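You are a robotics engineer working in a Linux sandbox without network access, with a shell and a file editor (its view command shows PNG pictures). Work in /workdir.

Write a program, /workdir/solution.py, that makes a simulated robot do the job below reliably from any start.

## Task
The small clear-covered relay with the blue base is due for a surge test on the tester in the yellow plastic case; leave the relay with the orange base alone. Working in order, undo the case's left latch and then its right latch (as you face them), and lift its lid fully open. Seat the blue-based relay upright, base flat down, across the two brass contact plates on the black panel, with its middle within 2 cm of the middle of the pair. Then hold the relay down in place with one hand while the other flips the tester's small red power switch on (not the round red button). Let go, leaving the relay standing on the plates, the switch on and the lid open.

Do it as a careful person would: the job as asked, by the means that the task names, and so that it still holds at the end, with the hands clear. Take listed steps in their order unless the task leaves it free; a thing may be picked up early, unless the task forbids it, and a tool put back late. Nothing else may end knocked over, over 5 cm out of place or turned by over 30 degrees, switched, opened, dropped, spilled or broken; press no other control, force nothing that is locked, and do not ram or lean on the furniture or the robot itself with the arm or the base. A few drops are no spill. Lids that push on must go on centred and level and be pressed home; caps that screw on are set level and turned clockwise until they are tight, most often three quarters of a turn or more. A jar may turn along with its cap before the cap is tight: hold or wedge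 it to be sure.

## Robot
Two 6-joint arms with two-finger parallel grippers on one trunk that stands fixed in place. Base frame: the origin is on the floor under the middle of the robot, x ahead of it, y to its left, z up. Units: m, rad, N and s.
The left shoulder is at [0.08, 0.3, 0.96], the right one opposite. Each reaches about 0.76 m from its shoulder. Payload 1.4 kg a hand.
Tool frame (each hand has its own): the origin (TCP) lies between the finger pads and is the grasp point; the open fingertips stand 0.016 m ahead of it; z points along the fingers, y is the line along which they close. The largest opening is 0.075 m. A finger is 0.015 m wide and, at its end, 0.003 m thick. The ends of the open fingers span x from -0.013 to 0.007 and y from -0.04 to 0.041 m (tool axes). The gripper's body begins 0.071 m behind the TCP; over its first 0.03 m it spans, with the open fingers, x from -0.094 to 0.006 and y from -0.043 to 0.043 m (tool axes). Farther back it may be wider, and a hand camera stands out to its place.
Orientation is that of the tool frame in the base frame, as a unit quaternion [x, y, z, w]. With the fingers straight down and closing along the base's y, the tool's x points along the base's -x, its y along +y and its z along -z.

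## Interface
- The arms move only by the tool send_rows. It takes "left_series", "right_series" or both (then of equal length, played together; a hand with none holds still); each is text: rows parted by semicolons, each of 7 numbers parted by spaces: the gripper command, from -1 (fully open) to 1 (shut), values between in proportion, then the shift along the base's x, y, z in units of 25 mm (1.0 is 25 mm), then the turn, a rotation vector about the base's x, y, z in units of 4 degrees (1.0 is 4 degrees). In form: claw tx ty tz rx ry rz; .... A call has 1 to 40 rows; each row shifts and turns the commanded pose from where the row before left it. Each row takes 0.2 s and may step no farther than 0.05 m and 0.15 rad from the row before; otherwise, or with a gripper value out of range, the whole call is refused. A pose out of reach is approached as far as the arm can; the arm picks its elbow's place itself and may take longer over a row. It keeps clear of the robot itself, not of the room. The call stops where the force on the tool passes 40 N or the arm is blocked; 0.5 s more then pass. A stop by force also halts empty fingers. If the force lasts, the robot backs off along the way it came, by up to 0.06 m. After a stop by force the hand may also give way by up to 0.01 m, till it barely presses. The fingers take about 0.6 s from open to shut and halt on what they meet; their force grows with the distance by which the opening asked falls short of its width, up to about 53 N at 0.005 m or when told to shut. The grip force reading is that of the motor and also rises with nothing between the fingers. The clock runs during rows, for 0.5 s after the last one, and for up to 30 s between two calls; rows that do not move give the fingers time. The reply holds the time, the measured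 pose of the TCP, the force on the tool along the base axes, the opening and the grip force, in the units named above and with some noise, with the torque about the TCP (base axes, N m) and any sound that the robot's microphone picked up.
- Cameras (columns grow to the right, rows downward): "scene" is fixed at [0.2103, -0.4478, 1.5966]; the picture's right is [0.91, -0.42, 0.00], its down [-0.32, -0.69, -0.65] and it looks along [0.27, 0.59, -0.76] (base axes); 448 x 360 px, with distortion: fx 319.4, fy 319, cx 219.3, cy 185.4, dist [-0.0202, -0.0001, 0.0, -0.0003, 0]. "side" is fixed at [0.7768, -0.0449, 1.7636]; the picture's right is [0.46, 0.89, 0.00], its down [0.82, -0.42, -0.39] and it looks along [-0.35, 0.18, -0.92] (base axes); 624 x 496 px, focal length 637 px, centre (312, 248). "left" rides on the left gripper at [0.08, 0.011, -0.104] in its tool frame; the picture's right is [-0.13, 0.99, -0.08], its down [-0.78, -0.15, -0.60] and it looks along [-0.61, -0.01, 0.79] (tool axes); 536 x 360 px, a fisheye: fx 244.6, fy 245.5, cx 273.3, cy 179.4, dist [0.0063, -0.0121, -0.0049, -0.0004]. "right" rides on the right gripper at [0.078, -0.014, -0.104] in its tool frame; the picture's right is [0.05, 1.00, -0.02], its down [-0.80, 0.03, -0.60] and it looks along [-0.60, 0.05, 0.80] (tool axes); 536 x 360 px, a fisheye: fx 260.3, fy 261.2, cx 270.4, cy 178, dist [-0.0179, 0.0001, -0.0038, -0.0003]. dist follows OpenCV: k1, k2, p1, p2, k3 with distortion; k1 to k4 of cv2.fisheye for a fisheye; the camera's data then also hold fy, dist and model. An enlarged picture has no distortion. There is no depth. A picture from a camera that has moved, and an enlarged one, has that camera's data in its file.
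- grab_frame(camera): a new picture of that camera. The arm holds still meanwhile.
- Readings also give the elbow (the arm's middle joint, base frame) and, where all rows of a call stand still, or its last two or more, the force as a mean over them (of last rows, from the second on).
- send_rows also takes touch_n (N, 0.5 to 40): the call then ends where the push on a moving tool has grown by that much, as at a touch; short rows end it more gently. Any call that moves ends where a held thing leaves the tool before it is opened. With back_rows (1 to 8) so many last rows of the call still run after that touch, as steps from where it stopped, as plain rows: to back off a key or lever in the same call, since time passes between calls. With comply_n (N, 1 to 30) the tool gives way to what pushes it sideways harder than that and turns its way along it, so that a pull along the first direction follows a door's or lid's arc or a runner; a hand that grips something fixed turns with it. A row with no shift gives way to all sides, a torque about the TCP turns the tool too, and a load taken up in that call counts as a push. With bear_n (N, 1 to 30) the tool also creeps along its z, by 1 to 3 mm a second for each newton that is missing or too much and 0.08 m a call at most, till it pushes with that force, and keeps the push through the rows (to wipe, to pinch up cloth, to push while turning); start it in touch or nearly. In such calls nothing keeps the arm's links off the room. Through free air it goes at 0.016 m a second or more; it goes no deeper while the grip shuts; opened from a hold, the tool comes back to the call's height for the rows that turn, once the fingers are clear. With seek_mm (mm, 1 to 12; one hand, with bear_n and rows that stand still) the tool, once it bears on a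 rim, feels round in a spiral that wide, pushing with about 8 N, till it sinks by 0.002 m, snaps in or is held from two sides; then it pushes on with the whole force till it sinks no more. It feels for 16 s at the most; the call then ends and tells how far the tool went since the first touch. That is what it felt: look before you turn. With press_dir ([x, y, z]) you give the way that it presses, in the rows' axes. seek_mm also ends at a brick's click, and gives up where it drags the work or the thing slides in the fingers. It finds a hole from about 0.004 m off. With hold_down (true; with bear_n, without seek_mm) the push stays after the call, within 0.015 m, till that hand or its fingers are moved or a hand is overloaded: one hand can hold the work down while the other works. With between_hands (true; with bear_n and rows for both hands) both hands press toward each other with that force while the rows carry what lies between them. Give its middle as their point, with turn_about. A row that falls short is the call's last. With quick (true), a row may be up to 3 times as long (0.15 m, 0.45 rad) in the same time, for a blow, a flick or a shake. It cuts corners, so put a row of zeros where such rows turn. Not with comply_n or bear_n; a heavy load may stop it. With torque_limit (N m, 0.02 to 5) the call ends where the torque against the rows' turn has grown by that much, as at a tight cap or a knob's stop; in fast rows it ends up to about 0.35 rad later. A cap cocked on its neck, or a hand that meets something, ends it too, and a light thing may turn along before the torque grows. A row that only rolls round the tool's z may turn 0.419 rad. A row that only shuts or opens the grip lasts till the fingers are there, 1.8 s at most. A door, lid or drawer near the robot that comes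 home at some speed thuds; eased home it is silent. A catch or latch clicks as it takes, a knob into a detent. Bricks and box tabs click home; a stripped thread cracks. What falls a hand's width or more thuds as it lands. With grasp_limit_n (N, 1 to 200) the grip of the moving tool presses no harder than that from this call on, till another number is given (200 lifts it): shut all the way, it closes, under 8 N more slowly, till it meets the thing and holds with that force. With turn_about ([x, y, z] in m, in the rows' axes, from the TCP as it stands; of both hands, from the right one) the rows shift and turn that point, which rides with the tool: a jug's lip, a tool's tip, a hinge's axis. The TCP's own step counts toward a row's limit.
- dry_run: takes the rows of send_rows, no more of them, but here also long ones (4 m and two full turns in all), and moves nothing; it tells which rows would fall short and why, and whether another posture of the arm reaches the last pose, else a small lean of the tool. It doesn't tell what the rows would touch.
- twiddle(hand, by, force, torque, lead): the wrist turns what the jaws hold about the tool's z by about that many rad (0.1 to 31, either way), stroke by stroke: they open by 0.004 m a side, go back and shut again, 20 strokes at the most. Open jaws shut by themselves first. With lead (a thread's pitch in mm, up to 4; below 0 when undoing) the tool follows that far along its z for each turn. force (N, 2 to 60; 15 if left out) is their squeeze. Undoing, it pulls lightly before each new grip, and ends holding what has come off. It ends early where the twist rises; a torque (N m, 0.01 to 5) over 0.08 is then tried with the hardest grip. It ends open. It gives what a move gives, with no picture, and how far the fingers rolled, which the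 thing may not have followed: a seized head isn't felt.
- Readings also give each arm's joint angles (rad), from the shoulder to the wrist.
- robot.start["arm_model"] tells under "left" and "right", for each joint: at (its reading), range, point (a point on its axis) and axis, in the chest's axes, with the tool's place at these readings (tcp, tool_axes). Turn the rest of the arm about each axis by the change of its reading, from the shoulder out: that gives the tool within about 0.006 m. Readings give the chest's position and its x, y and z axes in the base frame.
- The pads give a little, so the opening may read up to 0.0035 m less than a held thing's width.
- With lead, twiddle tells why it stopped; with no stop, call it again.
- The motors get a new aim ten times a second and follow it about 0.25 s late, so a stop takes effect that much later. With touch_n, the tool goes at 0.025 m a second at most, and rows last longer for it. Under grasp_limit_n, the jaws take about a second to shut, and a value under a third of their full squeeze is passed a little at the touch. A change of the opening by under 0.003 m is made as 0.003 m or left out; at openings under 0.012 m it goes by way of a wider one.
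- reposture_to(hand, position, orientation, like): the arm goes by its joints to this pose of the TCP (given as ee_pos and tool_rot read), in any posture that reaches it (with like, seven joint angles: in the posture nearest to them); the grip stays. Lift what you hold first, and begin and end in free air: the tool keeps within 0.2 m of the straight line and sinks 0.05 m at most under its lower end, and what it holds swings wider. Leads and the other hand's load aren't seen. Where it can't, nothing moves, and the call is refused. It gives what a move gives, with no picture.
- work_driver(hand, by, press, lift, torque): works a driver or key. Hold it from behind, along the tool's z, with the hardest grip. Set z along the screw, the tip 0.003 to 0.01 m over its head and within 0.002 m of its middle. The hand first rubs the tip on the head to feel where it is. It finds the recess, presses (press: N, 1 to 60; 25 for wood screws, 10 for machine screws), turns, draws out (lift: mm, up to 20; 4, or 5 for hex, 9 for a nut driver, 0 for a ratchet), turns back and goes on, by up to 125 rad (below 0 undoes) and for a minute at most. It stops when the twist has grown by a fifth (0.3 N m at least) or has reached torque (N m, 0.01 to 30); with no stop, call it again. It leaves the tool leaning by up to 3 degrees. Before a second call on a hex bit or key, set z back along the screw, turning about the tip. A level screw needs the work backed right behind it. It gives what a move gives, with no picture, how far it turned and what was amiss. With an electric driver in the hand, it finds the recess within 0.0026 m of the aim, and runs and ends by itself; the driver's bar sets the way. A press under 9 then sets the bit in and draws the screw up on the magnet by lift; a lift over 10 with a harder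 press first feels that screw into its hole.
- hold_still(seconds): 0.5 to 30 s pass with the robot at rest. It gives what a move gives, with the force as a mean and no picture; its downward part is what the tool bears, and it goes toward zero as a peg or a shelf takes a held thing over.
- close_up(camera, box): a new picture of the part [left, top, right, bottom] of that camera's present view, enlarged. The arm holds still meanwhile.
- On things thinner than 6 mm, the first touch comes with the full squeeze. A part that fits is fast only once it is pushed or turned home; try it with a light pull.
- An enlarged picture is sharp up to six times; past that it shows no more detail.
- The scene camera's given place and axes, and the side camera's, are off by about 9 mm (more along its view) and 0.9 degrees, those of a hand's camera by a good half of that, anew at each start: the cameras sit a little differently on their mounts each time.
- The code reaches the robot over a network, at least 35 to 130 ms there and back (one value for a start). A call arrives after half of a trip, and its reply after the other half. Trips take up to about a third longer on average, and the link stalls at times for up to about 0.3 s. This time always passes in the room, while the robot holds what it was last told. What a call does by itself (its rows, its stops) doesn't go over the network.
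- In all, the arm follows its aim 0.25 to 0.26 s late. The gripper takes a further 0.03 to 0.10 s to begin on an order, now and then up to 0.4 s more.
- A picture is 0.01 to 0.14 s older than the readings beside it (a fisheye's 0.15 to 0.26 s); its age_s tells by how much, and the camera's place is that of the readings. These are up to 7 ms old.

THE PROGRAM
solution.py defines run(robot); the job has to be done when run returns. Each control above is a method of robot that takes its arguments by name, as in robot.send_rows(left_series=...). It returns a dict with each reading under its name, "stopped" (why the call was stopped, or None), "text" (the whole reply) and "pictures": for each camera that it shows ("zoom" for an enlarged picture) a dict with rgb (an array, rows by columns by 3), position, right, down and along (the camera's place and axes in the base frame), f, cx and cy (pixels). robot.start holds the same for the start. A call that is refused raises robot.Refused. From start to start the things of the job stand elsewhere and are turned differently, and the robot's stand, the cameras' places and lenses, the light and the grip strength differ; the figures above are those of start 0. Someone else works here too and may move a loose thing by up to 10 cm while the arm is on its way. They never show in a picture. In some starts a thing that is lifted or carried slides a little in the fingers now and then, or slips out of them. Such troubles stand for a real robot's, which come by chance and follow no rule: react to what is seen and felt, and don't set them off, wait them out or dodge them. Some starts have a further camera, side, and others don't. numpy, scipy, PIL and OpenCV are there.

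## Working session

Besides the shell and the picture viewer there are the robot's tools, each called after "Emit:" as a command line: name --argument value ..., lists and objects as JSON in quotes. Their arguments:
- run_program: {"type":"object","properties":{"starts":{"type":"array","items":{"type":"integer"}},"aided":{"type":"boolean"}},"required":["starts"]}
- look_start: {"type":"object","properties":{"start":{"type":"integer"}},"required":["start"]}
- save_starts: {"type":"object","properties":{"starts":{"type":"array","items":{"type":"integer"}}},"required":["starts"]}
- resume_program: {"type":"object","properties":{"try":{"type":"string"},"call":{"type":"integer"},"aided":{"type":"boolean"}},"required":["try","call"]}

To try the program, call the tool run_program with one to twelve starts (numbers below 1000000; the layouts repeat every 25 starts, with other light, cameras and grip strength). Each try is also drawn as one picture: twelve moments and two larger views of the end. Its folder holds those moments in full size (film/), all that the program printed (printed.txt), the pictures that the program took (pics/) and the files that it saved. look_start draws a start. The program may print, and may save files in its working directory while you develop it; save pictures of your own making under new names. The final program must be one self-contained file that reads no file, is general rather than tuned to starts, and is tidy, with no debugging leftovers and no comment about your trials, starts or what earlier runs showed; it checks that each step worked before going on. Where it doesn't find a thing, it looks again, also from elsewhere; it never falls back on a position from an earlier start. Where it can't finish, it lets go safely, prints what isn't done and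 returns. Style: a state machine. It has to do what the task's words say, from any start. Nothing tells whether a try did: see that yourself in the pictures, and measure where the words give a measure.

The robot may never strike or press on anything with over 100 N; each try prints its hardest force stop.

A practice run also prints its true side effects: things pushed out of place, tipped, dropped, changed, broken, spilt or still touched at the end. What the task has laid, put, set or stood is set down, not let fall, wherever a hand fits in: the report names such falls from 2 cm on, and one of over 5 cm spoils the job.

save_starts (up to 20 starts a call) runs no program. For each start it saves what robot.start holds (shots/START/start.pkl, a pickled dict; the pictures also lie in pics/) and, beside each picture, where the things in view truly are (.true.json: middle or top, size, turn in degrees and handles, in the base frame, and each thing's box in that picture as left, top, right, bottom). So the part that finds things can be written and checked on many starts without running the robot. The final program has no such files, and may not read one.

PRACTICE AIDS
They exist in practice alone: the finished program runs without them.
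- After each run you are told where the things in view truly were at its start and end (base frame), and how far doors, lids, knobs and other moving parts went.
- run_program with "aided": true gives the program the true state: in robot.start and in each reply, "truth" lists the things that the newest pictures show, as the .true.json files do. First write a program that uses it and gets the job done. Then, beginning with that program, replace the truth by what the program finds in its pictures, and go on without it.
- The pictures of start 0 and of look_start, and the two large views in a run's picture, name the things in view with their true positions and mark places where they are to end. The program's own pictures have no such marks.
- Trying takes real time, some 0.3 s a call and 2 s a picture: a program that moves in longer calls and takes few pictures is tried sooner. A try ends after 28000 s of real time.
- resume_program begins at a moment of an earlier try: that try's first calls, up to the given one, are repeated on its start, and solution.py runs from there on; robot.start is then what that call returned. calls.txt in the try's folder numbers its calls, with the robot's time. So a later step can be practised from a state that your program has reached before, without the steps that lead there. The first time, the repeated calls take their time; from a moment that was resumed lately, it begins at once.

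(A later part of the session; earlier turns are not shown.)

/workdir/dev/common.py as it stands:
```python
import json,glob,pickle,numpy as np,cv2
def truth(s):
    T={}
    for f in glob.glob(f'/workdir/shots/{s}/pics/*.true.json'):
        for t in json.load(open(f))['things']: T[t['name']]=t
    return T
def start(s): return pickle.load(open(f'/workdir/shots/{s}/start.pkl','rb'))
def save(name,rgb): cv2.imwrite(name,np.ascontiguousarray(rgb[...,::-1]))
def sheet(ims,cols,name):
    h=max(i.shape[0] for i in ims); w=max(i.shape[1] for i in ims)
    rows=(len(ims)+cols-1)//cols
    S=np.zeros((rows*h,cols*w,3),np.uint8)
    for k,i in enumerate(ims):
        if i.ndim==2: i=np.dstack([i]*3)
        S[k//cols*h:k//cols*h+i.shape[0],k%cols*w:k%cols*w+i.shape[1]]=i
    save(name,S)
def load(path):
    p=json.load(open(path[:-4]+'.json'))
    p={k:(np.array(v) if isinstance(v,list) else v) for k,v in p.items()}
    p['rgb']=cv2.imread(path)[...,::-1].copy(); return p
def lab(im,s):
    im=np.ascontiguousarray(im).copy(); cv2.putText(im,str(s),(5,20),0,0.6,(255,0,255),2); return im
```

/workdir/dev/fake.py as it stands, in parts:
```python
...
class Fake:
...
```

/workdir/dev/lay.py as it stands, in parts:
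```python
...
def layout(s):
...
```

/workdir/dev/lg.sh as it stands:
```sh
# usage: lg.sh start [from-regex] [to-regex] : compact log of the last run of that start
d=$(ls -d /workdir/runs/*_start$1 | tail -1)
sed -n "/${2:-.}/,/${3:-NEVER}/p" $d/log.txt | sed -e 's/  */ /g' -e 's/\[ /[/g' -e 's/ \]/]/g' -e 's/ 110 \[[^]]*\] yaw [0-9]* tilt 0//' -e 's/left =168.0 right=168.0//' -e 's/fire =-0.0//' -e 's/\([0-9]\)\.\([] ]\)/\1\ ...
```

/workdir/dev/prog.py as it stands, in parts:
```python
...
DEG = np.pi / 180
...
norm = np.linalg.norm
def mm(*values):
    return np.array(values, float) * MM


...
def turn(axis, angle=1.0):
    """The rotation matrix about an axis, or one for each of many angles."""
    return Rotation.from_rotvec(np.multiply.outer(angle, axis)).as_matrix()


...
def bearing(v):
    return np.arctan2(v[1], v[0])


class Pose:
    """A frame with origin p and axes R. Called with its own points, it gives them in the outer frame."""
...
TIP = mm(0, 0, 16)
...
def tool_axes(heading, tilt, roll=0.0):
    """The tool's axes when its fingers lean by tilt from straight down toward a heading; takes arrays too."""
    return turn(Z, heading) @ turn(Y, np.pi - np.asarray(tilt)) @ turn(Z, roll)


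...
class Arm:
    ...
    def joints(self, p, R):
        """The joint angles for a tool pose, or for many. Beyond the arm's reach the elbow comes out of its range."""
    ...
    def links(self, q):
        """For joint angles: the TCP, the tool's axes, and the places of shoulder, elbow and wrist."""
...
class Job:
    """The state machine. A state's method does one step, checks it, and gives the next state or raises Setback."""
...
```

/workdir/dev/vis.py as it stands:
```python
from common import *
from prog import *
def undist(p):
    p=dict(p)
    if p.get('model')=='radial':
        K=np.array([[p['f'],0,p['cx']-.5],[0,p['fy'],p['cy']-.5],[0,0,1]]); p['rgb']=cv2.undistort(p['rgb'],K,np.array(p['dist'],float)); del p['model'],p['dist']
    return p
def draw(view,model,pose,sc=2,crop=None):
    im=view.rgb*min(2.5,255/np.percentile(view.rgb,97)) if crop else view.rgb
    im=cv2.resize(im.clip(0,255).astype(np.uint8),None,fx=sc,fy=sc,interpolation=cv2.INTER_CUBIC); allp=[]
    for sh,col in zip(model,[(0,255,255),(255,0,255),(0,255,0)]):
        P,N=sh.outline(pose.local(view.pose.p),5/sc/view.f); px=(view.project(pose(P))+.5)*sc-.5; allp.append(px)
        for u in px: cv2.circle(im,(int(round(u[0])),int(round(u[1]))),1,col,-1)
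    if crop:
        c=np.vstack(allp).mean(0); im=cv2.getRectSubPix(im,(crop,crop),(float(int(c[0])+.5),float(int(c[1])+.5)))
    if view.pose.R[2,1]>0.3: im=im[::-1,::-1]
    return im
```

```bash
cd /workdir && ls runs/022_start19 runs/022_start20; tail -n 4 runs/022_start19/calls.txt | cut -c1-900; echo; tail -n 3 runs/022_start20/calls.txt | cut -c1-900; tail -2 runs/022_start20/log.txt; tail -2 runs/022_start19/log.txt; cat dev/fake.py
```

```text
runs/022_start19:
calls.txt
film
film.png
log.txt
pics
printed.txt
solution.py
views.pkl

runs/022_start20:
calls.txt
film
film.png
log.txt
pics
printed.txt
solution.py
views.pkl
34 69.8 s send_rows
35 70.6 s send_rows
36 71.4 s send_rows
37 72.3 s send_rows

35 72.6 s send_rows
36 75.7 s send_rows
37 76.5 s send_rows
[38]    r undo_latch/grip 3 tip [ 101.6 -118.4  114. ] h-2 t23 y179 F [0.  3.2 0.3] gap 4.8  stopped in row 1 (right hand): the force on the tool passed its limit at 40 N (the readings are from after the stop); the commanded pose is now the measured one
[38] !! SETBACK the right arm was stopped: stopped in row 1 (right hand): the force on the tool passed its limit at 40 N (the readings are from after the stop); the commanded pose is now the measured one TRUE case [ 568.5 -402.5  750. ] -111.0 left =168.0 right=8.2 lid=-0.0 24  [  76.7 -273.2   29. ] yaw 85 tilt 0 110 [ 264.9 -185.9   29. ] yaw 26 tilt 0
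[38]    r undo_latch/nudge 7 tip [  98.7 -124.9  127.9] h-0 t30 y180 F [-0.9 -3.8  0.6] gap 0.0  
[38] !! SETBACK the right arm was stopped: row 1 (row 1: the arm can't take that pose from this posture; short by 0.003 m and 0.0 rad) TRUE case [683.2 111.4 741. ] -60.0 left =168.0 right=0.0 lid=-0.0 24  [ 105.2 -324.4   29. ] yaw 67 tilt 0 110 [ 230.2 -214.1   29. ] yaw 15 tilt 0
import sys,time,traceback
from common import *
from lay import layout
import prog
from prog import *
class Fake:
    class Refused(Exception): pass
    def __init__(s,n): s.start=start(n); s.r=dict(s.start); s.n=0
    def send_rows(s,left_series=None,right_series=None,**k):
        h='left' if left_series else 'right'; s.n+=1
        p=np.array(s.r[h+'_ee_pos']); R=Rotation.from_quat(s.r[h+'_tool_rot'])
        for row in (left_series or right_series).split(';'):
            v=np.array(row.split(),float); assert norm(v[1:4])<=2 and norm(v[4:])*4*DEG<=.15
            p=p+v[1:4]*.025; R=Rotation.from_rotvec(v[4:]*4*DEG)*R
        st=[f.name for f in traceback.extract_stack()]; gap=(1-v[0])/2*.075
        if gap<1e-4 and 'grip' in st: s.held=0.0144 if 'open_lid' in st else 0.016 if 'slide_tester' in st else 0.033
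        if gap>1e-4: s.held=0
        s.r.update({h+'_ee_pos':p,h+'_tool_rot':R.as_quat(),h+'_opening':max(gap,s.held),'stopped':None}); return s.r
def go(n,relay=None):
    T,O,C=layout(n); C=Pose(O,C); j=Job(Fake(n)); sc=j.scene; out=[]
    rel=lambda k:Pose(T[k]['centre'],turn(Z,T[k]['yaw']*DEG)) if k in T else Pose(C(mm(140,-280,29)))
    def ft(): sc.tester=C
    sc.find_tester=ft; sc.track_tester=lambda:None; sc.register=lambda a:None; sc.masked=lambda v:v
    sc.calibrate=lambda a:sc.turn_camera_on(a,C(mm(0,0,120)),0.3)
    sc.search=lambda c,t:rel('110 volt relay') if c is orange else (C@relay if relay else rel('24 volt relay')); sc.spot=lambda v,c:sc.relay
    j.look_at_relay=lambda a:None; cnt=[0]
    def ha(*a): cnt[0]+=1; return 0 if cnt[0]%2 else 3
    prog.hasp_angle=ha; j.look_at_lever=lambda a:True; sc.measure_lid=lambda a:setattr(sc,'lid',LID_OPEN)
    for a in sc.arms:
        a.view=lambda *x:None; a.feel=lambda g,d,e,a=a:a.line(g) or True; a.leaning=lambda p,f:p
    tr=sc.travel
    def travel(arm,goal,*a,**k):
        who=sys._getframe(1).f_code.co_name; z=goal.R[:,2]@C.R
        if who not in('park','turn_camera_on'): out.append(f"{who[:4]}:{arm.side[0].upper()}{bearing(z)/DEG-90:.0f}/{np.arccos(-z[2].clip(-1,1))/DEG:.0f}")
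        tr(arm,goal,*a,**k)
    sc.travel=travel; sl=j.slide_tester
    def slide(s): out.append(str((s@C.R*1000)[:2].round().astype(int))); sl(s)
    j.slide_tester=slide
    t=time.time(); j.run(); print(n,' '.join(out),f'{time.time()-t:.0f}s',sc.rig.robot.n,flush=True)
if __name__=='__main__':
    for n in map(int,sys.argv[1:]) if sys.argv[1:] else range(25): go(n)
```

```bash
cd /workdir && sh dev/lg.sh 6 "== OPEN_LID" | cut -c1-200
```

```text
[53] == OPEN_LID -> SEAT_RELAY cpu 30 t 117 TRUE case [434.7 636 758] -1.2 left =157.4 right=168.0 lid=105.0 24 [70.6 -351.6 29] yaw 42 tilt 0 power=-18.0 
[54] l travel/travel 6 tip [-188.3 -127.2 312.4] h-54 t25 y-145 F [0.8 0 -0.7] gap 74.9 
[55] fit track_tester side 0.84 moved [0.9 23.9 0] [0 0 -4.5]
[56] l travel/travel 16 tip [54.5 -330.5 99.1] h-137 t40 y132 F [-3.5 -0.1 1.8] gap 55.8 
[57] fit spot left 0.56 moved [-2.4 -7 7] [0 0 -2.5]
[57] fit look_at_relay left 0.62 moved [0.5 0 -0.2] [0.4 -1.2 1.2]
[57] corr l [1.6 0.6 -6] offset [3.3 -7.3 -2.1] skew [0.3 0.9 1.8]
[57] relay [66.2 -357.9 29] h31 t180 y41 TRUE case [434.7 636 758] -1.2 left =157.4 right=168.0 lid=105.0 24 [70.6 -351.6 29] yaw 42 tilt 0 power=-18.0 
[58] l move_relay/reach 3 tip [63.2 -350.5 69] h-139 t40 y130 F [0.6 0.8 1.2] gap 55.8 
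[59] l reach/settle 1 tip [62.1 -351.5 64.2] h-139 t40 y130 F [-0.7 0.8 1.9] gap 55.8 
[60] l move_relay/nudge 3 tip [71.6 -363.8 32.8] h-139 t40 y130 F [-0.6 2 2.6] gap 55.8 
[61] l move_relay/grip 3 tip [69.7 -363.7 29.8] h-139 t40 y131 F [-2.5 0.4 0.5] gap 34.6 
[62] l move_relay/nudge 4 tip [63.6 -364.5 56] h-141 t39 y132 F [-0.9 0.3 -3.6] gap 34.6 
[63] l travel/travel 19 tip [79.4 -3.9 148.8] h-91 t39 y-180 F [0.5 -1.4 0] gap 34.6 
[64] fit register left 0.78 moved [6.5 2.9 2.8] [-0 -0.5 -1.7]
[64] corr l [-4.9 -1.1 -3.3] offset [-1.6 -8.4 -5.4] skew [-0.8 1.4 0.5]
[65] l move_relay/settle 1 tip [81 1.8 149.5] h-89 t39 y-179 F [-7.7 -8.7 -4] gap 34.6 
[66] l feel/nudge 2 tip [81.4 2.2 140.6] h-89 t40 y-179 F [-1.9 -3.4 0] gap 34.6 
[67] l feel/nudge 1 tip [81.9 0.8 129.1] h-89 t39 y-179 F [2.1 1.1 1.8] gap 34.6 
[68] l feel/nudge 1 tip [82.5 1.5 126.7] h-89 t40 y-179 F [-3.4 -1.9 0.5] gap 34.6 
[69] l feel/nudge 1 tip [82.2 0.9 122.2] h-89 t39 y-179 F [-1 -1.3 1.3] gap 34.6 
[70] l feel/nudge 1 tip [82.5 0.3 119.4] h-89 t39 y-179 F [-5.3 -4.2 0.4] gap 34.6 
[71] l feel/nudge 1 tip [82.9 1.4 118.2] h-88 t40 y-179 F [-0.6 -0.2 0.7] gap 34.6 
[72] l feel/nudge 1 tip [82.3 0.6 114.6] h-89 t40 y-179 F [-0 0.7 1] gap 34.6 
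[73] l feel/nudge 1 tip [83.6 1.7 114.1] h-88 t40 y-179 F [0.9 2.4 1.4] gap 34.6 
[74] l feel/nudge 1 tip [84.9 2.9 114.2] h-88 t40 y-179 F [2.1 3 3.4] gap 34.6 
[75] l move_relay/grip 3 tip [84.7 3.4 114.6] h-88 t40 y-179 F [0.2 0.5 0.2] gap 55.8 
[76] l move_relay/nudge 6 tip [55.7 -0.4 159] h-89 t39 y-179 F [7 5.7 0.8] gap 55.8 
[77] fit register left 0.78 moved [0.7 0.8 1.3] [0.1 -0.2 -0.1]
[77] corr l [-0.1 -0.5 -1.5] offset [-1.7 -8.8 -6.9] skew [-0.8 1.6 0.4]
[78] fit spot left 0.56 moved [1.7 4.1 -0.2] [0 -0 0.5]
[78] fit look_at_relay left 0.56 moved [0 0 -0.1] [-0.1 -0.4 0]
[78] corr l [0.4 -0.1 0.4] offset [-1.3 -8.9 -6.5] skew [-0.9 1.9 0.4]
[78] relay [76.8 4.1 113] h-259 t180 y91 TRUE case [434.7 636 758] -1.2 left =157.4 right=168.0 lid=105.0 24 [79.3 4.6 113] yaw 1 tilt 0 power=-18.0 
[78] == SEAT_RELAY -> SWITCH_ON cpu 40 t 160 TRUE case [434.7 636 758] -1.2 left =157.4 right=168.0 lid=105.0 24 [79.3 4.6 113] yaw 1 tilt 0 power=-18.0 
[79] l travel/travel 11 tip [-182.2 -159.8 315.5] h-48 t25 y-139 F [1.7 3.3 3.3] gap 55.8 
[80] fit track_tester side 0.88 moved [-0.2 0.1 0] [0 0 -0.2]
[80] == SWITCH_ON -> BRING_NEAR cpu 41 t 168 TRUE case [434.7 636 758] -1.2 left =157.4 right=168.0 lid=105.0 24 [79.3 4.6 113] yaw 1 tilt 0 power=-18.0 
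[81] fit track_tester side 0.88 moved [-0.2 0.1 0] [0 0 -0.1]
[82] l travel/travel 11 tip [-4 -182.4 106.9] h0 t40 y-179 F [-9.7 2.4 0.2] gap 35.6 
[83] fit register left 0.80 moved [-8 -3.3 -8.4] [-0.2 -0.4 1.2]
[83] corr l [4.8 2.9 7.8] offset [3.5 -6 1.3] skew [-1 1.5 1.6]
[84] l slide_tester/reach 5 tip [1.6 -155 74.9] h-1 t40 y180 F [4 -1.1 0.8] gap 35.6 
[85] l reach/settle 1 tip [0.1 -154.1 72.1] h-1 t40 y-180 F [-1.2 -0.6 1.4] gap 35.6 
[86] l slide_tester/nudge 3 tip [0.1 -138.2 53.9] h-1 t40 y180 F [1.1 -2.6 2] gap 35.6 
[87] l slide_tester/grip 3 tip [-0.3 -137.3 53.3] h-0 t41 y-180 F [-0.9 -2 0.9] gap 15.8 
[88] l bring_near/slide_tester 8 tip [-1.7 -151.6 52.1] h-1 t41 y179 F [4.8 5.9 4.5] gap 15.8 
[89] l bring_near/slide_tester 3 tip [-4 -167.3 51.9] h-0 t41 y180 F [3.9 7.1 3.3] gap 15.8 
[90] l bring_near/slide_tester 3 tip [-7.6 -182.4 51.8] h-1 t41 y180 F [3.6 9.1 0.9] gap 15.8 
[91] l bring_near/slide_tester 3 tip [-10 -198 51.4] h-0 t41 y180 F [4.1 8.3 3.7] gap 15.8 
[92] l bring_near/slide_tester 3 tip [-12.8 -214 51.4] h-0 t41 y180 F [5.8 9 3.1] gap 15.8 
[93] l bring_near/slide_tester 3 tip [-16.8 -231.5 51] h0 t41 y180 F [0.5 7.9 4.2] gap 15.8 
[94] l bring_near/slide_tester 4 tip [-20.1 -251.7 51] h-0 t41 y179 F [7.1 5.9 2.4] gap 15.8 
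[95] l bring_near/slide_tester 4 tip [-25.1 -272.1 50.7] h-1 t40 y179 F [4.9 5.7 2.5] gap 15.8 
[96] l bring_near/slide_tester 4 tip [-31.1 -292.7 50.9] h-1 t40 y179 F [-4.3 9.5 2] gap 15.8 
[97] l bring_near/slide_tester 4 tip [-36.2 -315.6 50.3] h-1 t40 y178 F [-3.9 7.5 2.6] gap 15.8 
[98] l bring_near/slide_tester 4 tip [-41.1 -336.2 50.4] h-0 t40 y178 F [-2.4 8.8 4.5] gap 15.8 
[99] l bring_near/slide_tester 4 tip [-43.8 -357.6 50.3] h-0 t40 y179 F [0.8 6.2 4.4] gap 15.8 
[100] l bring_near/slide_tester 2 tip [-44.2 -367.6 50.4] h-0 t40 y179 F [-2.7 8 5] gap 15.8 
[101] l slide_tester/relax 4 tip [-44.6 -364.2 52.4] h0 t41 y179 F [6.1 -3.2 2.3] gap 15.8 
[102] l slide_tester/grip 3 tip [-44.5 -364.5 52] h0 t41 y179 F [-0.4 0.5 1.1] gap 33.8 
[103] l slide_tester/nudge 6 tip [-44.5 -408.3 101.3] h-0 t41 y179 F [-2.6 2.3 -0.7] gap 33.8 
[103] == BRING_NEAR -> SWITCH_ON cpu 44 t 204 TRUE case [398.3 414.2 758] -3.4 left =157.5 right=168.0 lid=105.0 24 [78.5 5.4 113] yaw 1 tilt 0 power=-18.0 
[104] l travel/travel 10 tip [-84.8 -25.7 315.6] h-71 t25 y-162 F [0.9 -1 1.1] gap 33.8 
[105] fit track_tester side 0.83 moved [10.4 4.6 0] [0 0 -2.2]
[106] r travel/travel 17 tip [-96.6 -76.8 141.1] h-6 t70 y-96 F [-0.5 -1 1.8] gap 0.0 
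[107] fit register right 0.24 moved [5.7 -25.2 -7.6] [-1.9 -0.2 5.1]
[107] !! SETBACK the right hand doesn't see the tester where it was TRUE case [398.3 414.2 758] -3.4 left =157.5 right=168.0 lid=105.0 24 [78.5 5.4 113] yaw 1 tilt 0 power=-18.0 
```

```bash
cd /workdir && sh dev/lg.sh 6 . "== OPEN_LID" | cut -c1-200; cat dev/sv.py; cd dev && python3 sv.py 6 2 1.3 105 107
```

```text
[2] l park/nudge 5 tip [179.5 607.6 970.1] h72 t0 y-180 F [-1.7 -4.9 -3.2] gap 74.9 
[3] l travel/travel 12 tip [180.7 527.8 1075.7] h-28 t25 y-119 F [2.2 2.5 3.5] gap 74.9 
[4] r park/nudge 5 tip [378.8 -299.2 963.6] h-225 t0 y-179 F [-0.3 -0.5 -2.3] gap 74.9 
[5] r travel/travel 6 tip [315.9 -298.6 1074.3] h-90 t24 y-180 F [2.1 -0.4 3.4] gap 74.9 
[6] find_tester side 0.84 (array([434.3, 608.3, 758.3]), np.float64(4.5))
[7] find_tester scene 0.81 (array([424.7, 609.9, 728.4]), np.float64(2.4))
[8] l travel/travel 7 tip [-105.9 -65.6 212.1] h-55 t10 y-145 F [-7.2 -2.9 -2.4] gap 74.9 
[9] fit calibrate left 0.57 moved [-5.8 3.5 3.4] [0 0 -0]
[10] fit register left 0.77 moved [6.1 8.2 4.6] [-0.1 -1.3 0.9]
[10] corr l [-2.5 -7.2 -2.5] offset [-2.5 -7.2 -2.5] skew [-0.8 0.9 1]
[11] l travel/travel 6 tip [-184.9 -128.7 318.1] h-55 t25 y-145 F [2.5 1.3 2.4] gap 74.9 
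[12] r travel/travel 20 tip [-120.3 -306.8 133] h-28 t50 y-117 F [3.3 5.7 1.4] gap 42.1 
[13] fit calibrate right 0.48 moved [-0.3 -1 -0.5] [-0 0 -0]
[14] r travel/travel 16 tip [-207.6 -768.5 317.9] h-65 t25 y-156 F [2 2 2.9] gap 42.1 
[15] find_relay side orange 0.71 [140.3 -278.6 29.8] h-90 t180 y1
[16] find_relay side blue 0.62 [42.8 -331.5 28.3] h-90 t180 y37
[16] == SURVEY -> LEFT_LATCH cpu 14 t 31 TRUE case [433.4 611.2 758] 3.8 left =0.0 right=0.0 lid=-0.0 24 [42.8 -331.8 29] yaw 37 tilt 0
[17] fit track_tester side 0.88 moved [-0.1 0 0] [0 0 0]
[18] l travel/travel 10 tip [-98.7 -149.4 168] h-11 t25 y170 F [2.8 1.1 2.2] gap 0.0 
[19] fit register left 0.83 moved [-2.2 -1.5 -4.2] [-0.1 -0.2 -0.1]
[19] corr l [3.3 1.1 4.3] offset [0.8 -6.1 1.8] skew [-0.8 1.1 1]
[19] hasp 0 TRUE case [433.4 611.2 758] 3.8 left =0.0 right=0.0 lid=-0.0 24 [42.8 -331.8 29] yaw 37 tilt 0
[20] l undo_latch/reach 5 tip [-98.4 -124.9 132.6] h-10 t25 y170 F [-0.4 -0.5 1.6] gap 0.0 
[21] l reach/settle 1 tip [-98.4 -124.5 127.8] h-11 t25 y170 F [-2.9 -1.3 0.2] gap 0.0 
[22] l undo_latch/nudge 7 tip [-101.4 -110.8 121.8] h-11 t23 y170 F [-4 -5.1 0] gap 0.0 
[23] l left_latch/undo_latch 8 tip [-101.6 -111.1 117] h-11 t24 y170 F [2.9 -2.3 12] gap 0.0 
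[24] l undo_latch/grip 3 tip [-101.9 -116.8 116.9] h-11 t23 y170 F [0.3 -3.6 11] gap 11.9 
[25] l undo_latch/relax 2 tip [-102.6 -118.1 115.4] h-11 t22 y170 F [-1.5 1 -1] gap 0.0 
[26] l left_latch/undo_latch 19 tip [-104.9 -125.8 31] h-12 t44 y170 F [-1.3 -1.8 2.6] gap 0.0 
[27] l left_latch/undo_latch 14 tip [-101.8 -159.7 159.5] h-8 t25 y170 F [-2.2 -0.9 -3.4] gap 0.0 
[28] fit register left 0.83 moved [-2.5 2.8 0.4] [-0.1 -0.5 0.4]
[28] corr l [2.9 -2.4 0.3] offset [3.8 -8.5 2.1] skew [-0.8 1.5 1.6]
[28] hasp 156 TRUE case [433 612.2 758] 3.6 left =157.3 right=0.0 lid=-0.0 24 [44.4 -332.6 29] yaw 37 tilt 0
[28] == LEFT_LATCH -> RIGHT_LATCH cpu 18 t 58 TRUE case [433 612.2 758] 3.6 left =157.3 right=0.0 lid=-0.0 24 [44.4 -332.6 29] yaw 37 tilt 0
[29] l travel/travel 10 tip [-186.3 -129.7 312.3] h-55 t24 y-146 F [1.2 2.7 0.2] gap 0.0 
[30] fit track_tester side 0.89 moved [-0.1 0.8 0] [0 0 -0.1]
[31] l travel/travel 11 tip [98.7 -148.8 167.9] h-11 t40 y170 F [-14 0.1 -2.5] gap 0.0 
[32] fit register left 0.84 moved [1.7 -4.1 0.5] [-0.4 -0.1 0.1]
[32] corr l [-1.9 2.6 -1.6] offset [1.9 -5.8 0.5] skew [-1.2 1.4 1.8]
[32] hasp 0 TRUE case [433 612.2 758] 3.6 left =157.3 right=0.0 lid=-0.0 24 [44.4 -332.6 29] yaw 37 tilt 0
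[33] l undo_latch/reach 4 tip [97.3 -124.9 120.9] h-9 t40 y170 F [5.8 -0.3 -0.5] gap 0.0 
[34] l reach/settle 1 tip [99.2 -125 129.2] h-10 t40 y170 F [-9.2 0.7 -2] gap 0.0 
[35] l undo_latch/nudge 7 tip [100 -111.2 125.4] h-10 t39 y169 F [3.5 -2.9 0.8] gap 0.0 
[36] l right_latch/undo_latch 16 tip [99 -111.6 115.6] h-10 t39 y170 F [2.4 -3.3 11] gap 0.0 
[37] l undo_latch/grip 3 tip [99.8 -115.5 119.2] h-10 t39 y170 F [-4.8 -4.6 9.2] gap 11.2 
[38] l undo_latch/relax 5 tip [98.1 -113.4 115.9] h-10 t39 y170 F [0 0.6 -0.4] gap 0.0 
[39] l right_latch/undo_latch 19 tip [88.7 -130.9 33.2] h-11 t39 y169 F [-6.9 -3.5 2.1] gap 0.0 
[40] l right_latch/undo_latch 14 tip [97.6 -158.6 165.8] h-11 t40 y170 F [-11 1.6 -1.6] gap 0.0 
[41] fit register left 0.80 moved [-0.5 -0.7 -0.4] [0 -0.1 0.3]
[41] corr l [0 0.3 0.2] offset [1.9 -5.6 0.7] skew [-1.1 1.4 2.1]
[41] hasp 168 TRUE case [433.4 612.2 758] 3.8 left =157.4 right=168.0 lid=-0.0 24 [42.7 -332.8 29] yaw 37 tilt 0
[41] == RIGHT_LATCH -> OPEN_LID cpu 22 t 88 TRUE case [433.4 612.2 758] 3.8 left =157.4 right=168.0 lid=-0.0 24 [42.7 -332.8 29] yaw 37 tilt 0
[42] l travel/travel 11 tip [-187.6 -129.1 316.4] h-54 t25 y-146 F [0.3 -1.3 -0.8] gap 0.0 
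[43] fit track_tester side 0.90 moved [-0.1 1.2 0] [0 0 -0]
[44] l travel/travel 14 tip [-99.6 -166.4 125.6] h0 t59 y-89 F [-0.1 1.5 1.4] gap 40.0 
[45] fit register left 0.83 moved [-1.6 1 -6.1] [-1 -0.2 0.7]
[45] corr l [-0.1 -2.3 3.3] offset [1.8 -7.9 3.9] skew [-0.6 0.4 2.6]
[46] l open_lid/reach 5 tip [-98.5 -118.2 105.4] h0 t61 y-90 F [2 -0.9 -0.3] gap 40.0 
[47] l open_lid/nudge 1 tip [-98.4 -112 103.6] h-0 t60 y-90 F [4.9 -3.3 -0.6] gap 40.0 
[48] l open_lid/grip 3 tip [-99.2 -112.2 103.2] h0 t60 y-90 F [-2 0.5 -1.2] gap 14.8 
[49] l <module>/open_lid 40 tip [-81.4 178.1 339.2] h-4 t61 y-95 F [0.2 -5.4 0.8] gap 14.8 
[50] l open_lid/grip 3 tip [-96.4 189.4 331.8] h-1 t61 y-90 F [-0.1 -1 1.7] gap 40.0 
[51] l open_lid/nudge 6 tip [-100 158.9 360.9] h0 t59 y-91 F [-2.4 -0.5 -3.5] gap 40.0 
[52] l travel/travel 12 tip [-140.8 -61.5 231.3] h-49 t20 y-140 F [2 2.9 1.1] gap 74.9 
[53] fit <genexpr> left 0.81 moved [10.5 23.8 7.4] [0.2 -0.5 -6.7]
[53] fit <genexpr> left 0.80 moved [10.5 23.8 7.7] [0.3 -0.4 -6.7]
[53] lid 105 TRUE case [434.7 636 758] -1.2 left =157.4 right=168.0 lid=105.0 24 [70.6 -351.6 29] yaw 42 tilt 0 power=-18.0 
[53] == OPEN_LID -> SEAT_RELAY cpu 30 t 117 TRUE case [434.7 636 758] -1.2 left =157.4 right=168.0 lid=105.0 24 [70.6 -351.6 29] yaw 42 tilt 0 power=-18.0 
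[54] l travel/travel 6 tip [-188.3 -127.2 312.4] h-54 t25 y-145 F [0.8 0 -0.7] gap 74.9 
[55] fit track_tester side 0.84 moved [0.9 23.9 0] [0 0 -4.5]
[56] l travel/travel 16 tip [54.5 -330.5 99.1] h-137 t40 y132 F [-3.5 -0.1 1.8] gap 55.8 
[57] fit spot left 0.56 moved [-2.4 -7 7] [0 0 -2.5]
[57] fit look_at_relay left 0.62 moved [0.5 0 -0.2] [0.4 -1.2 1.2]
[57] corr l [1.6 0.6 -6] offset [3.3 -7.3 -2.1] skew [0.3 0.9 1.8]
[57] relay [66.2 -357.9 29] h31 t180 y41 TRUE case [434.7 636 758] -1.2 left =157.4 right=168.0 lid=105.0 24 [70.6 -351.6 29] yaw 42 tilt 0 power=-18.0 
[58] l move_relay/reach 3 tip [63.2 -350.5 69] h-139 t40 y130 F [0.6 0.8 1.2] gap 55.8 
[59] l reach/settle 1 tip [62.1 -351.5 64.2] h-139 t40 y130 F [-0.7 0.8 1.9] gap 55.8 
[60] l move_relay/nudge 3 tip [71.6 -363.8 32.8] h-139 t40 y130 F [-0.6 2 2.6] gap 55.8 
[61] l move_relay/grip 3 tip [69.7 -363.7 29.8] h-139 t40 y131 F [-2.5 0.4 0.5] gap 34.6 
[62] l move_relay/nudge 4 tip [63.6 -364.5 56] h-141 t39 y132 F [-0.9 0.3 -3.6] gap 34.6 
[63] l travel/travel 19 tip [79.4 -3.9 148.8] h-91 t39 y-180 F [0.5 -1.4 0] gap 34.6 
[64] fit register left 0.78 moved [6.5 2.9 2.8] [-0 -0.5 -1.7]
[64] corr l [-4.9 -1.1 -3.3] offset [-1.6 -8.4 -5.4] skew [-0.8 1.4 0.5]
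[65] l move_relay/settle 1 tip [81 1.8 149.5] h-89 t39 y-179 F [-7.7 -8.7 -4] gap 34.6 
[66] l feel/nudge 2 tip [81.4 2.2 140.6] h-89 t40 y-179 F [-1.9 -3.4 0] gap 34.6 
[67] l feel/nudge 1 tip [81.9 0.8 129.1] h-89 t39 y-179 F [2.1 1.1 1.8] gap 34.6 
[68] l feel/nudge 1 tip [82.5 1.5 126.7] h-89 t40 y-179 F [-3.4 -1.9 0.5] gap 34.6 
[69] l feel/nudge 1 tip [82.2 0.9 122.2] h-89 t39 y-179 F [-1 -1.3 1.3] gap 34.6 
[70] l feel/nudge 1 tip [82.5 0.3 119.4] h-89 t39 y-179 F [-5.3 -4.2 0.4] gap 34.6 
[71] l feel/nudge 1 tip [82.9 1.4 118.2] h-88 t40 y-179 F [-0.6 -0.2 0.7] gap 34.6 
[72] l feel/nudge 1 tip [82.3 0.6 114.6] h-89 t40 y-179 F [-0 0.7 1] gap 34.6 
[73] l feel/nudge 1 tip [83.6 1.7 114.1] h-88 t40 y-179 F [0.9 2.4 1.4] gap 34.6 
[74] l feel/nudge 1 tip [84.9 2.9 114.2] h-88 t40 y-179 F [2.1 3 3.4] gap 34.6 
[75] l move_relay/grip 3 tip [84.7 3.4 114.6] h-88 t40 y-179 F [0.2 0.5 0.2] gap 55.8 
[76] l move_relay/nudge 6 tip [55.7 -0.4 159] h-89 t39 y-179 F [7 5.7 0.8] gap 55.8 
[77] fit register left 0.78 moved [0.7 0.8 1.3] [0.1 -0.2 -0.1]
[77] corr l [-0.1 -0.5 -1.5] offset [-1.7 -8.8 -6.9] skew [-0.8 1.6 0.4]
[78] fit spot left 0.56 moved [1.7 4.1 -0.2] [0 -0 0.5]
[78] fit look_at_relay left 0.56 moved [0 0 -0.1] [-0.1 -0.4 0]
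[78] corr l [0.4 -0.1 0.4] offset [-1.3 -8.9 -6.5] skew [-0.9 1.9 0.4]
[78] relay [76.8 4.1 113] h-259 t180 y91 TRUE case [434.7 636 758] -1.2 left =157.4 right=168.0 lid=105.0 24 [79.3 4.6 113] yaw 1 tilt 0 power=-18.0 
[78] == SEAT_RELAY -> SWITCH_ON cpu 40 t 160 TRUE case [434.7 636 758] -1.2 left =157.4 right=168.0 lid=105.0 24 [79.3 4.6 113] yaw 1 tilt 0 power=-18.0 
[79] l travel/travel 11 tip [-182.2 -159.8 315.5] h-48 t25 y-139 F [1.7 3.3 3.3] gap 55.8 
[80] fit track_tester side 0.88 moved [-0.2 0.1 0] [0 0 -0.2]
[80] == SWITCH_ON -> BRING_NEAR cpu 41 t 168 TRUE case [434.7 636 758] -1.2 left =157.4 right=168.0 lid=105.0 24 [79.3 4.6 113] yaw 1 tilt 0 power=-18.0 
[81] fit track_tester side 0.88 moved [-0.2 0.1 0] [0 0 -0.1]
[82] l travel/travel 11 tip [-4 -182.4 106.9] h0 t40 y-179 F [-9.7 2.4 0.2] gap 35.6 
[83] fit register left 0.80 moved [-8 -3.3 -8.4] [-0.2 -0.4 1.2]
[83] corr l [4.8 2.9 7.8] offset [3.5 -6 1.3] skew [-1 1.5 1.6]
[84] l slide_tester/reach 5 tip [1.6 -155 74.9] h-1 t40 y180 F [4 -1.1 0.8] gap 35.6 
[85] l reach/settle 1 tip [0.1 -154.1 72.1] h-1 t40 y-180 F [-1.2 -0.6 1.4] gap 35.6 
[86] l slide_tester/nudge 3 tip [0.1 -138.2 53.9] h-1 t40 y180 F [1.1 -2.6 2] gap 35.6 
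[87] l slide_tester/grip 3 tip [-0.3 -137.3 53.3] h-0 t41 y-180 F [-0.9 -2 0.9] gap 15.8 
[88] l bring_near/slide_tester 8 tip [-1.7 -151.6 52.1] h-1 t41 y179 F [4.8 5.9 4.5] gap 15.8 
[89] l bring_near/slide_tester 3 tip [-4 -167.3 51.9] h-0 t41 y180 F [3.9 7.1 3.3] gap 15.8 
[90] l bring_near/slide_tester 3 tip [-7.6 -182.4 51.8] h-1 t41 y180 F [3.6 9.1 0.9] gap 15.8 
[91] l bring_near/slide_tester 3 tip [-10 -198 51.4] h-0 t41 y180 F [4.1 8.3 3.7] gap 15.8 
[92] l bring_near/slide_tester 3 tip [-12.8 -214 51.4] h-0 t41 y180 F [5.8 9 3.1] gap 15.8 
[93] l bring_near/slide_tester 3 tip [-16.8 -231.5 51] h0 t41 y180 F [0.5 7.9 4.2] gap 15.8 
[94] l bring_near/slide_tester 4 tip [-20.1 -251.7 51] h-0 t41 y179 F [7.1 5.9 2.4] gap 15.8 
[95] l bring_near/slide_tester 4 tip [-25.1 -272.1 50.7] h-1 t40 y179 F [4.9 5.7 2.5] gap 15.8 
[96] l bring_near/slide_tester 4 tip [-31.1 -292.7 50.9] h-1 t40 y179 F [-4.3 9.5 2] gap 15.8 
[97] l bring_near/slide_tester 4 tip [-36.2 -315.6 50.3] h-1 t40 y178 F [-3.9 7.5 2.6] gap 15.8 
[98] l bring_near/slide_tester 4 tip [-41.1 -336.2 50.4] h-0 t40 y178 F [-2.4 8.8 4.5] gap 15.8 
[99] l bring_near/slide_tester 4 tip [-43.8 -357.6 50.3] h-0 t40 y179 F [0.8 6.2 4.4] gap 15.8 
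[100] l bring_near/slide_tester 2 tip [-44.2 -367.6 50.4] h-0 t40 y179 F [-2.7 8 5] gap 15.8 
[101] l slide_tester/relax 4 tip [-44.6 -364.2 52.4] h0 t41 y179 F [6.1 -3.2 2.3] gap 15.8 
[102] l slide_tester/grip 3 tip [-44.5 -364.5 52] h0 t41 y179 F [-0.4 0.5 1.1] gap 33.8 
[103] l slide_tester/nudge 6 tip [-44.5 -408.3 101.3] h-0 t41 y179 F [-2.6 2.3 -0.7] gap 33.8 
[103] == BRING_NEAR -> SWITCH_ON cpu 44 t 204 TRUE case [398.3 414.2 758] -3.4 left =157.5 right=168.0 lid=105.0 24 [78.5 5.4 113] yaw 1 tilt 0 power=-18.0 
[104] l travel/travel 10 tip [-84.8 -25.7 315.6] h-71 t25 y-162 F [0.9 -1 1.1] gap 33.8 
[105] fit track_tester side 0.83 moved [10.4 4.6 0] [0 0 -2.2]
[106] r travel/travel 17 tip [-96.6 -76.8 141.1] h-6 t70 y-96 F [-0.5 -1 1.8] gap 0.0 
[107] fit register right 0.24 moved [5.7 -25.2 -7.6] [-1.9 -0.2 5.1]
[107] !! SETBACK the right hand doesn't see the tester where it was TRUE case [398.3 414.2 758] -3.4 left =157.5 right=168.0 lid=105.0 24 [78.5 5.4 113] yaw 1 tilt 0 power=-18.0 
# usage: sv.py run cols scale n1 n2 ... : views of a run with the fits drawn
import sys
from vis import *
def rundir(r): return sorted(glob.glob(f'/workdir/runs/*{r}*'))[-1] if not r.isdigit() else sorted(glob.glob(f'/workdir/runs/*_start{r}'))[-1]
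def views(d):
    out={}
    files=sorted((f for f in glob.glob(d+'/pics/*.png') if not f.split('/')[-1].startswith('000')),key=lambda f:int(f.split('/')[-1].split('_')[0]))
    for e,f in zip(pickle.load(open(d+'/views.pkl','rb')),files): e['file']=f; out[e['n']]=e
    return out
def getview(e):
    v=View(load(e['file'])); v.pose=Pose(*e['pose']); v.hidden=[]
    for N in e['hidden']: c=Cone.__new__(Cone); c.normals=N; v.hidden.append(c)
    return v
def true_case(T):
    a,b=(np.array(T[f'surge counter tester {k} latch']['pivot']) for k in('left','right')); hp=np.array(T['surge counter tester lid']['pivot'])
    y=hp-(a+b)/2; y[2]=0; x=unit(unit(b-a)+np.cross(unit(y),Z)); y=np.cross(Z,x)
    return Pose(hp-0.113*y-0.1*Z,np.c_[x,y,Z])
def show(e,sc):
    v=getview(e); sc=sc*536/v.size[0]*(0.67 if 'zoom' in e['file'] else 1)
    if not e['fits']: return draw(v,[],Pose(),sc)
    who,vp,P,q=e['fits'][-1]; v.pose=Pose(*vp)
    m=relay_model(blue) if who in('blue','orange','look_at_relay') else [Shape(red,[lever(1)])] if 'genexpr' in who else [Shape(red,fingers(.075)[:2])] if who=='calibrate' else tester_model(e['lid'])
    return draw(v,m,Pose(*P),sc)
if __name__=='__main__':
    ims=[]
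    for a in sys.argv[4:]:
        r,n=a.split(':') if ':' in a else (sys.argv[1],a)
        ims.append(lab(show(views(rundir(r))[int(n)],float(sys.argv[3])),a))
    sheet(ims,int(sys.argv[2]),'/workdir/dev/v/s.png')
```

View /workdir/v/s.png

```text
The path /workdir/v/s.png does not exist. Please provide a valid path.
```

View /workdir/dev/v/s.png

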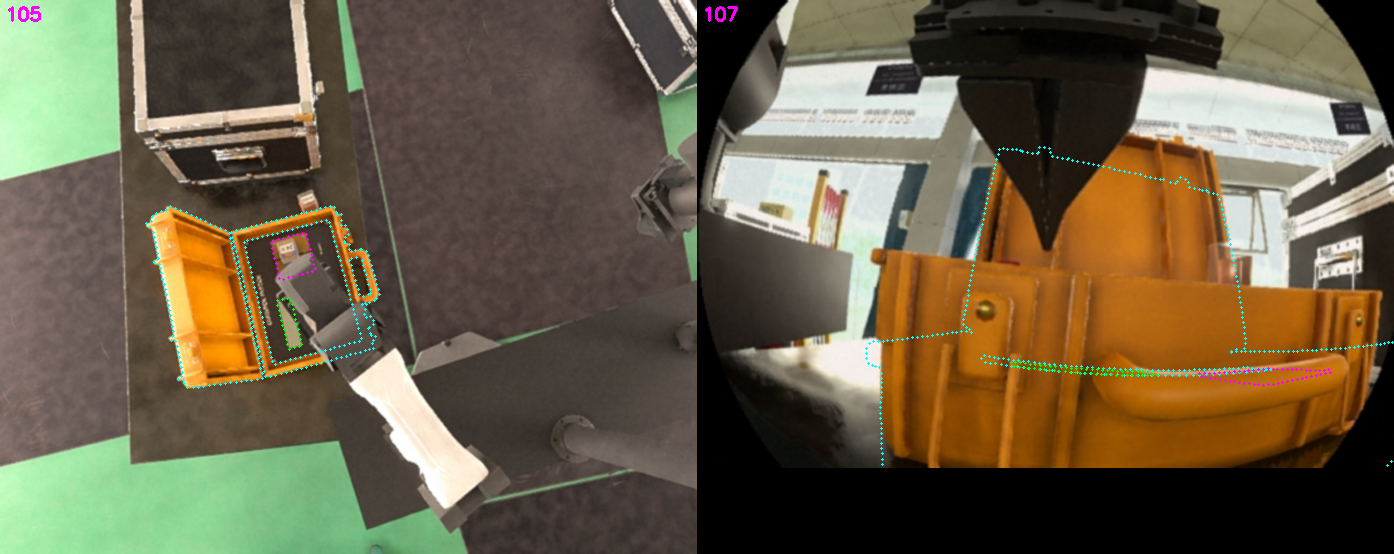

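```bash
cd /workdir/dev && cat > t19.py <<'E'
from common import *
from lay import layout
from prog import *
import fake
np.set_printoptions(precision=3,suppress=True)
T,O,C=layout(19); C=Pose(O,C); j=Job(fake.Fake(19)); a=j.scene.right
for off,sk in ((np.zeros(3),np.eye(3)),(mm(-4.4,7,7.2),turn(np.array([-2.8,-3,-1.4])*DEG))):
  a.offset,a.skew=off,sk
  for roll in (-90,90):
    R=tool_axes(bearing(C.R[:,1]),30*DEG,roll*DEG)
    for y in (-125,-121,-100):
        p=C(mm(99,y,128))-R@TIP; q=a.joints(p,R); print(roll,y,q,norm(p-off-a.foot), norm(a.links(q)[2][2]-a.links(q)[2][0]), bearing((C.R.T@R)[:,0])/DEG)
print(start(19)['arm_model']['right']['range'])
E
python3 t19.py; grep -h "out of reach\|can't take" ../runs/*/log.txt ../runs/*/printed.txt | cut -c1-250 | head -20
```

```text
-90 -125 [ 0.504  0.982  0.892  0.745 -0.011 -1.59 ] 0.6186275332761282 0.48911203809046205 -1.5128757768598146e-14
-90 -121 [ 0.504  1.007  0.843  0.767 -0.011 -1.59 ] 0.6225802340535929 0.49296608601710673 -1.5128757768598146e-14
-90 -100 [ 0.505  1.207  0.456  0.955 -0.011 -1.589] 0.6433415058081933 0.5132364704457909 -1.5128757768598146e-14
90 -125 [ 0.339  1.048  0.766  0.812 -0.093  1.409] 0.6186275332761282 0.49851586843382345 -180.0
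90 -121 [ 0.341  1.079  0.706  0.84  -0.092  1.41 ] 0.6225802340535929 0.5023014005689845 -180.0
90 -100 [ 0.347  1.317  0.193  1.115 -0.089  1.416] 0.6433415058081933 0.516099446184476 -180.0
-90 -125 [ 0.504  0.948  1.014  0.607  0.041 -1.566] 0.6206520768367654 0.4781236467106328 -1.5128757768598146e-14
-90 -121 [ 0.505  0.97   0.973  0.626  0.041 -1.566] 0.6245938370610993 0.4820044410924155 -1.5128757768598146e-14
-90 -100 [ 0.505  1.111  0.704  0.754  0.042 -1.565] 0.645299837720824 0.5024092740113281 -1.5128757768598146e-14
90 -125 [ 0.311  1.191  0.503  0.991 -0.15   1.401] 0.6206520768367654 0.5117749231158327 -180.0
90 -121 [ 0.313  1.271  0.344  1.071 -0.149  1.403] 0.6245938370610993 0.5155470616788569 -180.0
90 -100 [ 0.321  1.331  0.089  1.265 -0.145  1.41 ] 0.645299837720824 0.5147637797028447 -180.0
[[-2.58309, 3.01942], [-1.53589, 2.05949], [0.0, 0.0], [0.03491, 3.05433], [-1.53589, 1.53589], [0.03491, 3.10669], [-2.05949, 2.05949]]
[38] !! SETBACK the right arm was stopped: row 1 (row 1: the arm can't take that pose from this posture; short by 0.003 m and 0.0 rad) TRUE case [683.2 111.4 741. ] -60.0 left =168.0 right=0.0 lid=-0.0 24  [ 105.2 -324.4   29. ] yaw 67 tilt 0 110 [ 2
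left hand out of reach, approached as far as the arm can: row 8 (row 8: the arm would meet the other arm; short by 0.003 m and 0.07 rad)
Setback in undoing the right latch: the right arm was stopped: row 1 (row 1: the arm can't take that pose from this posture; short by 0.003 m and 0.0 rad).
```

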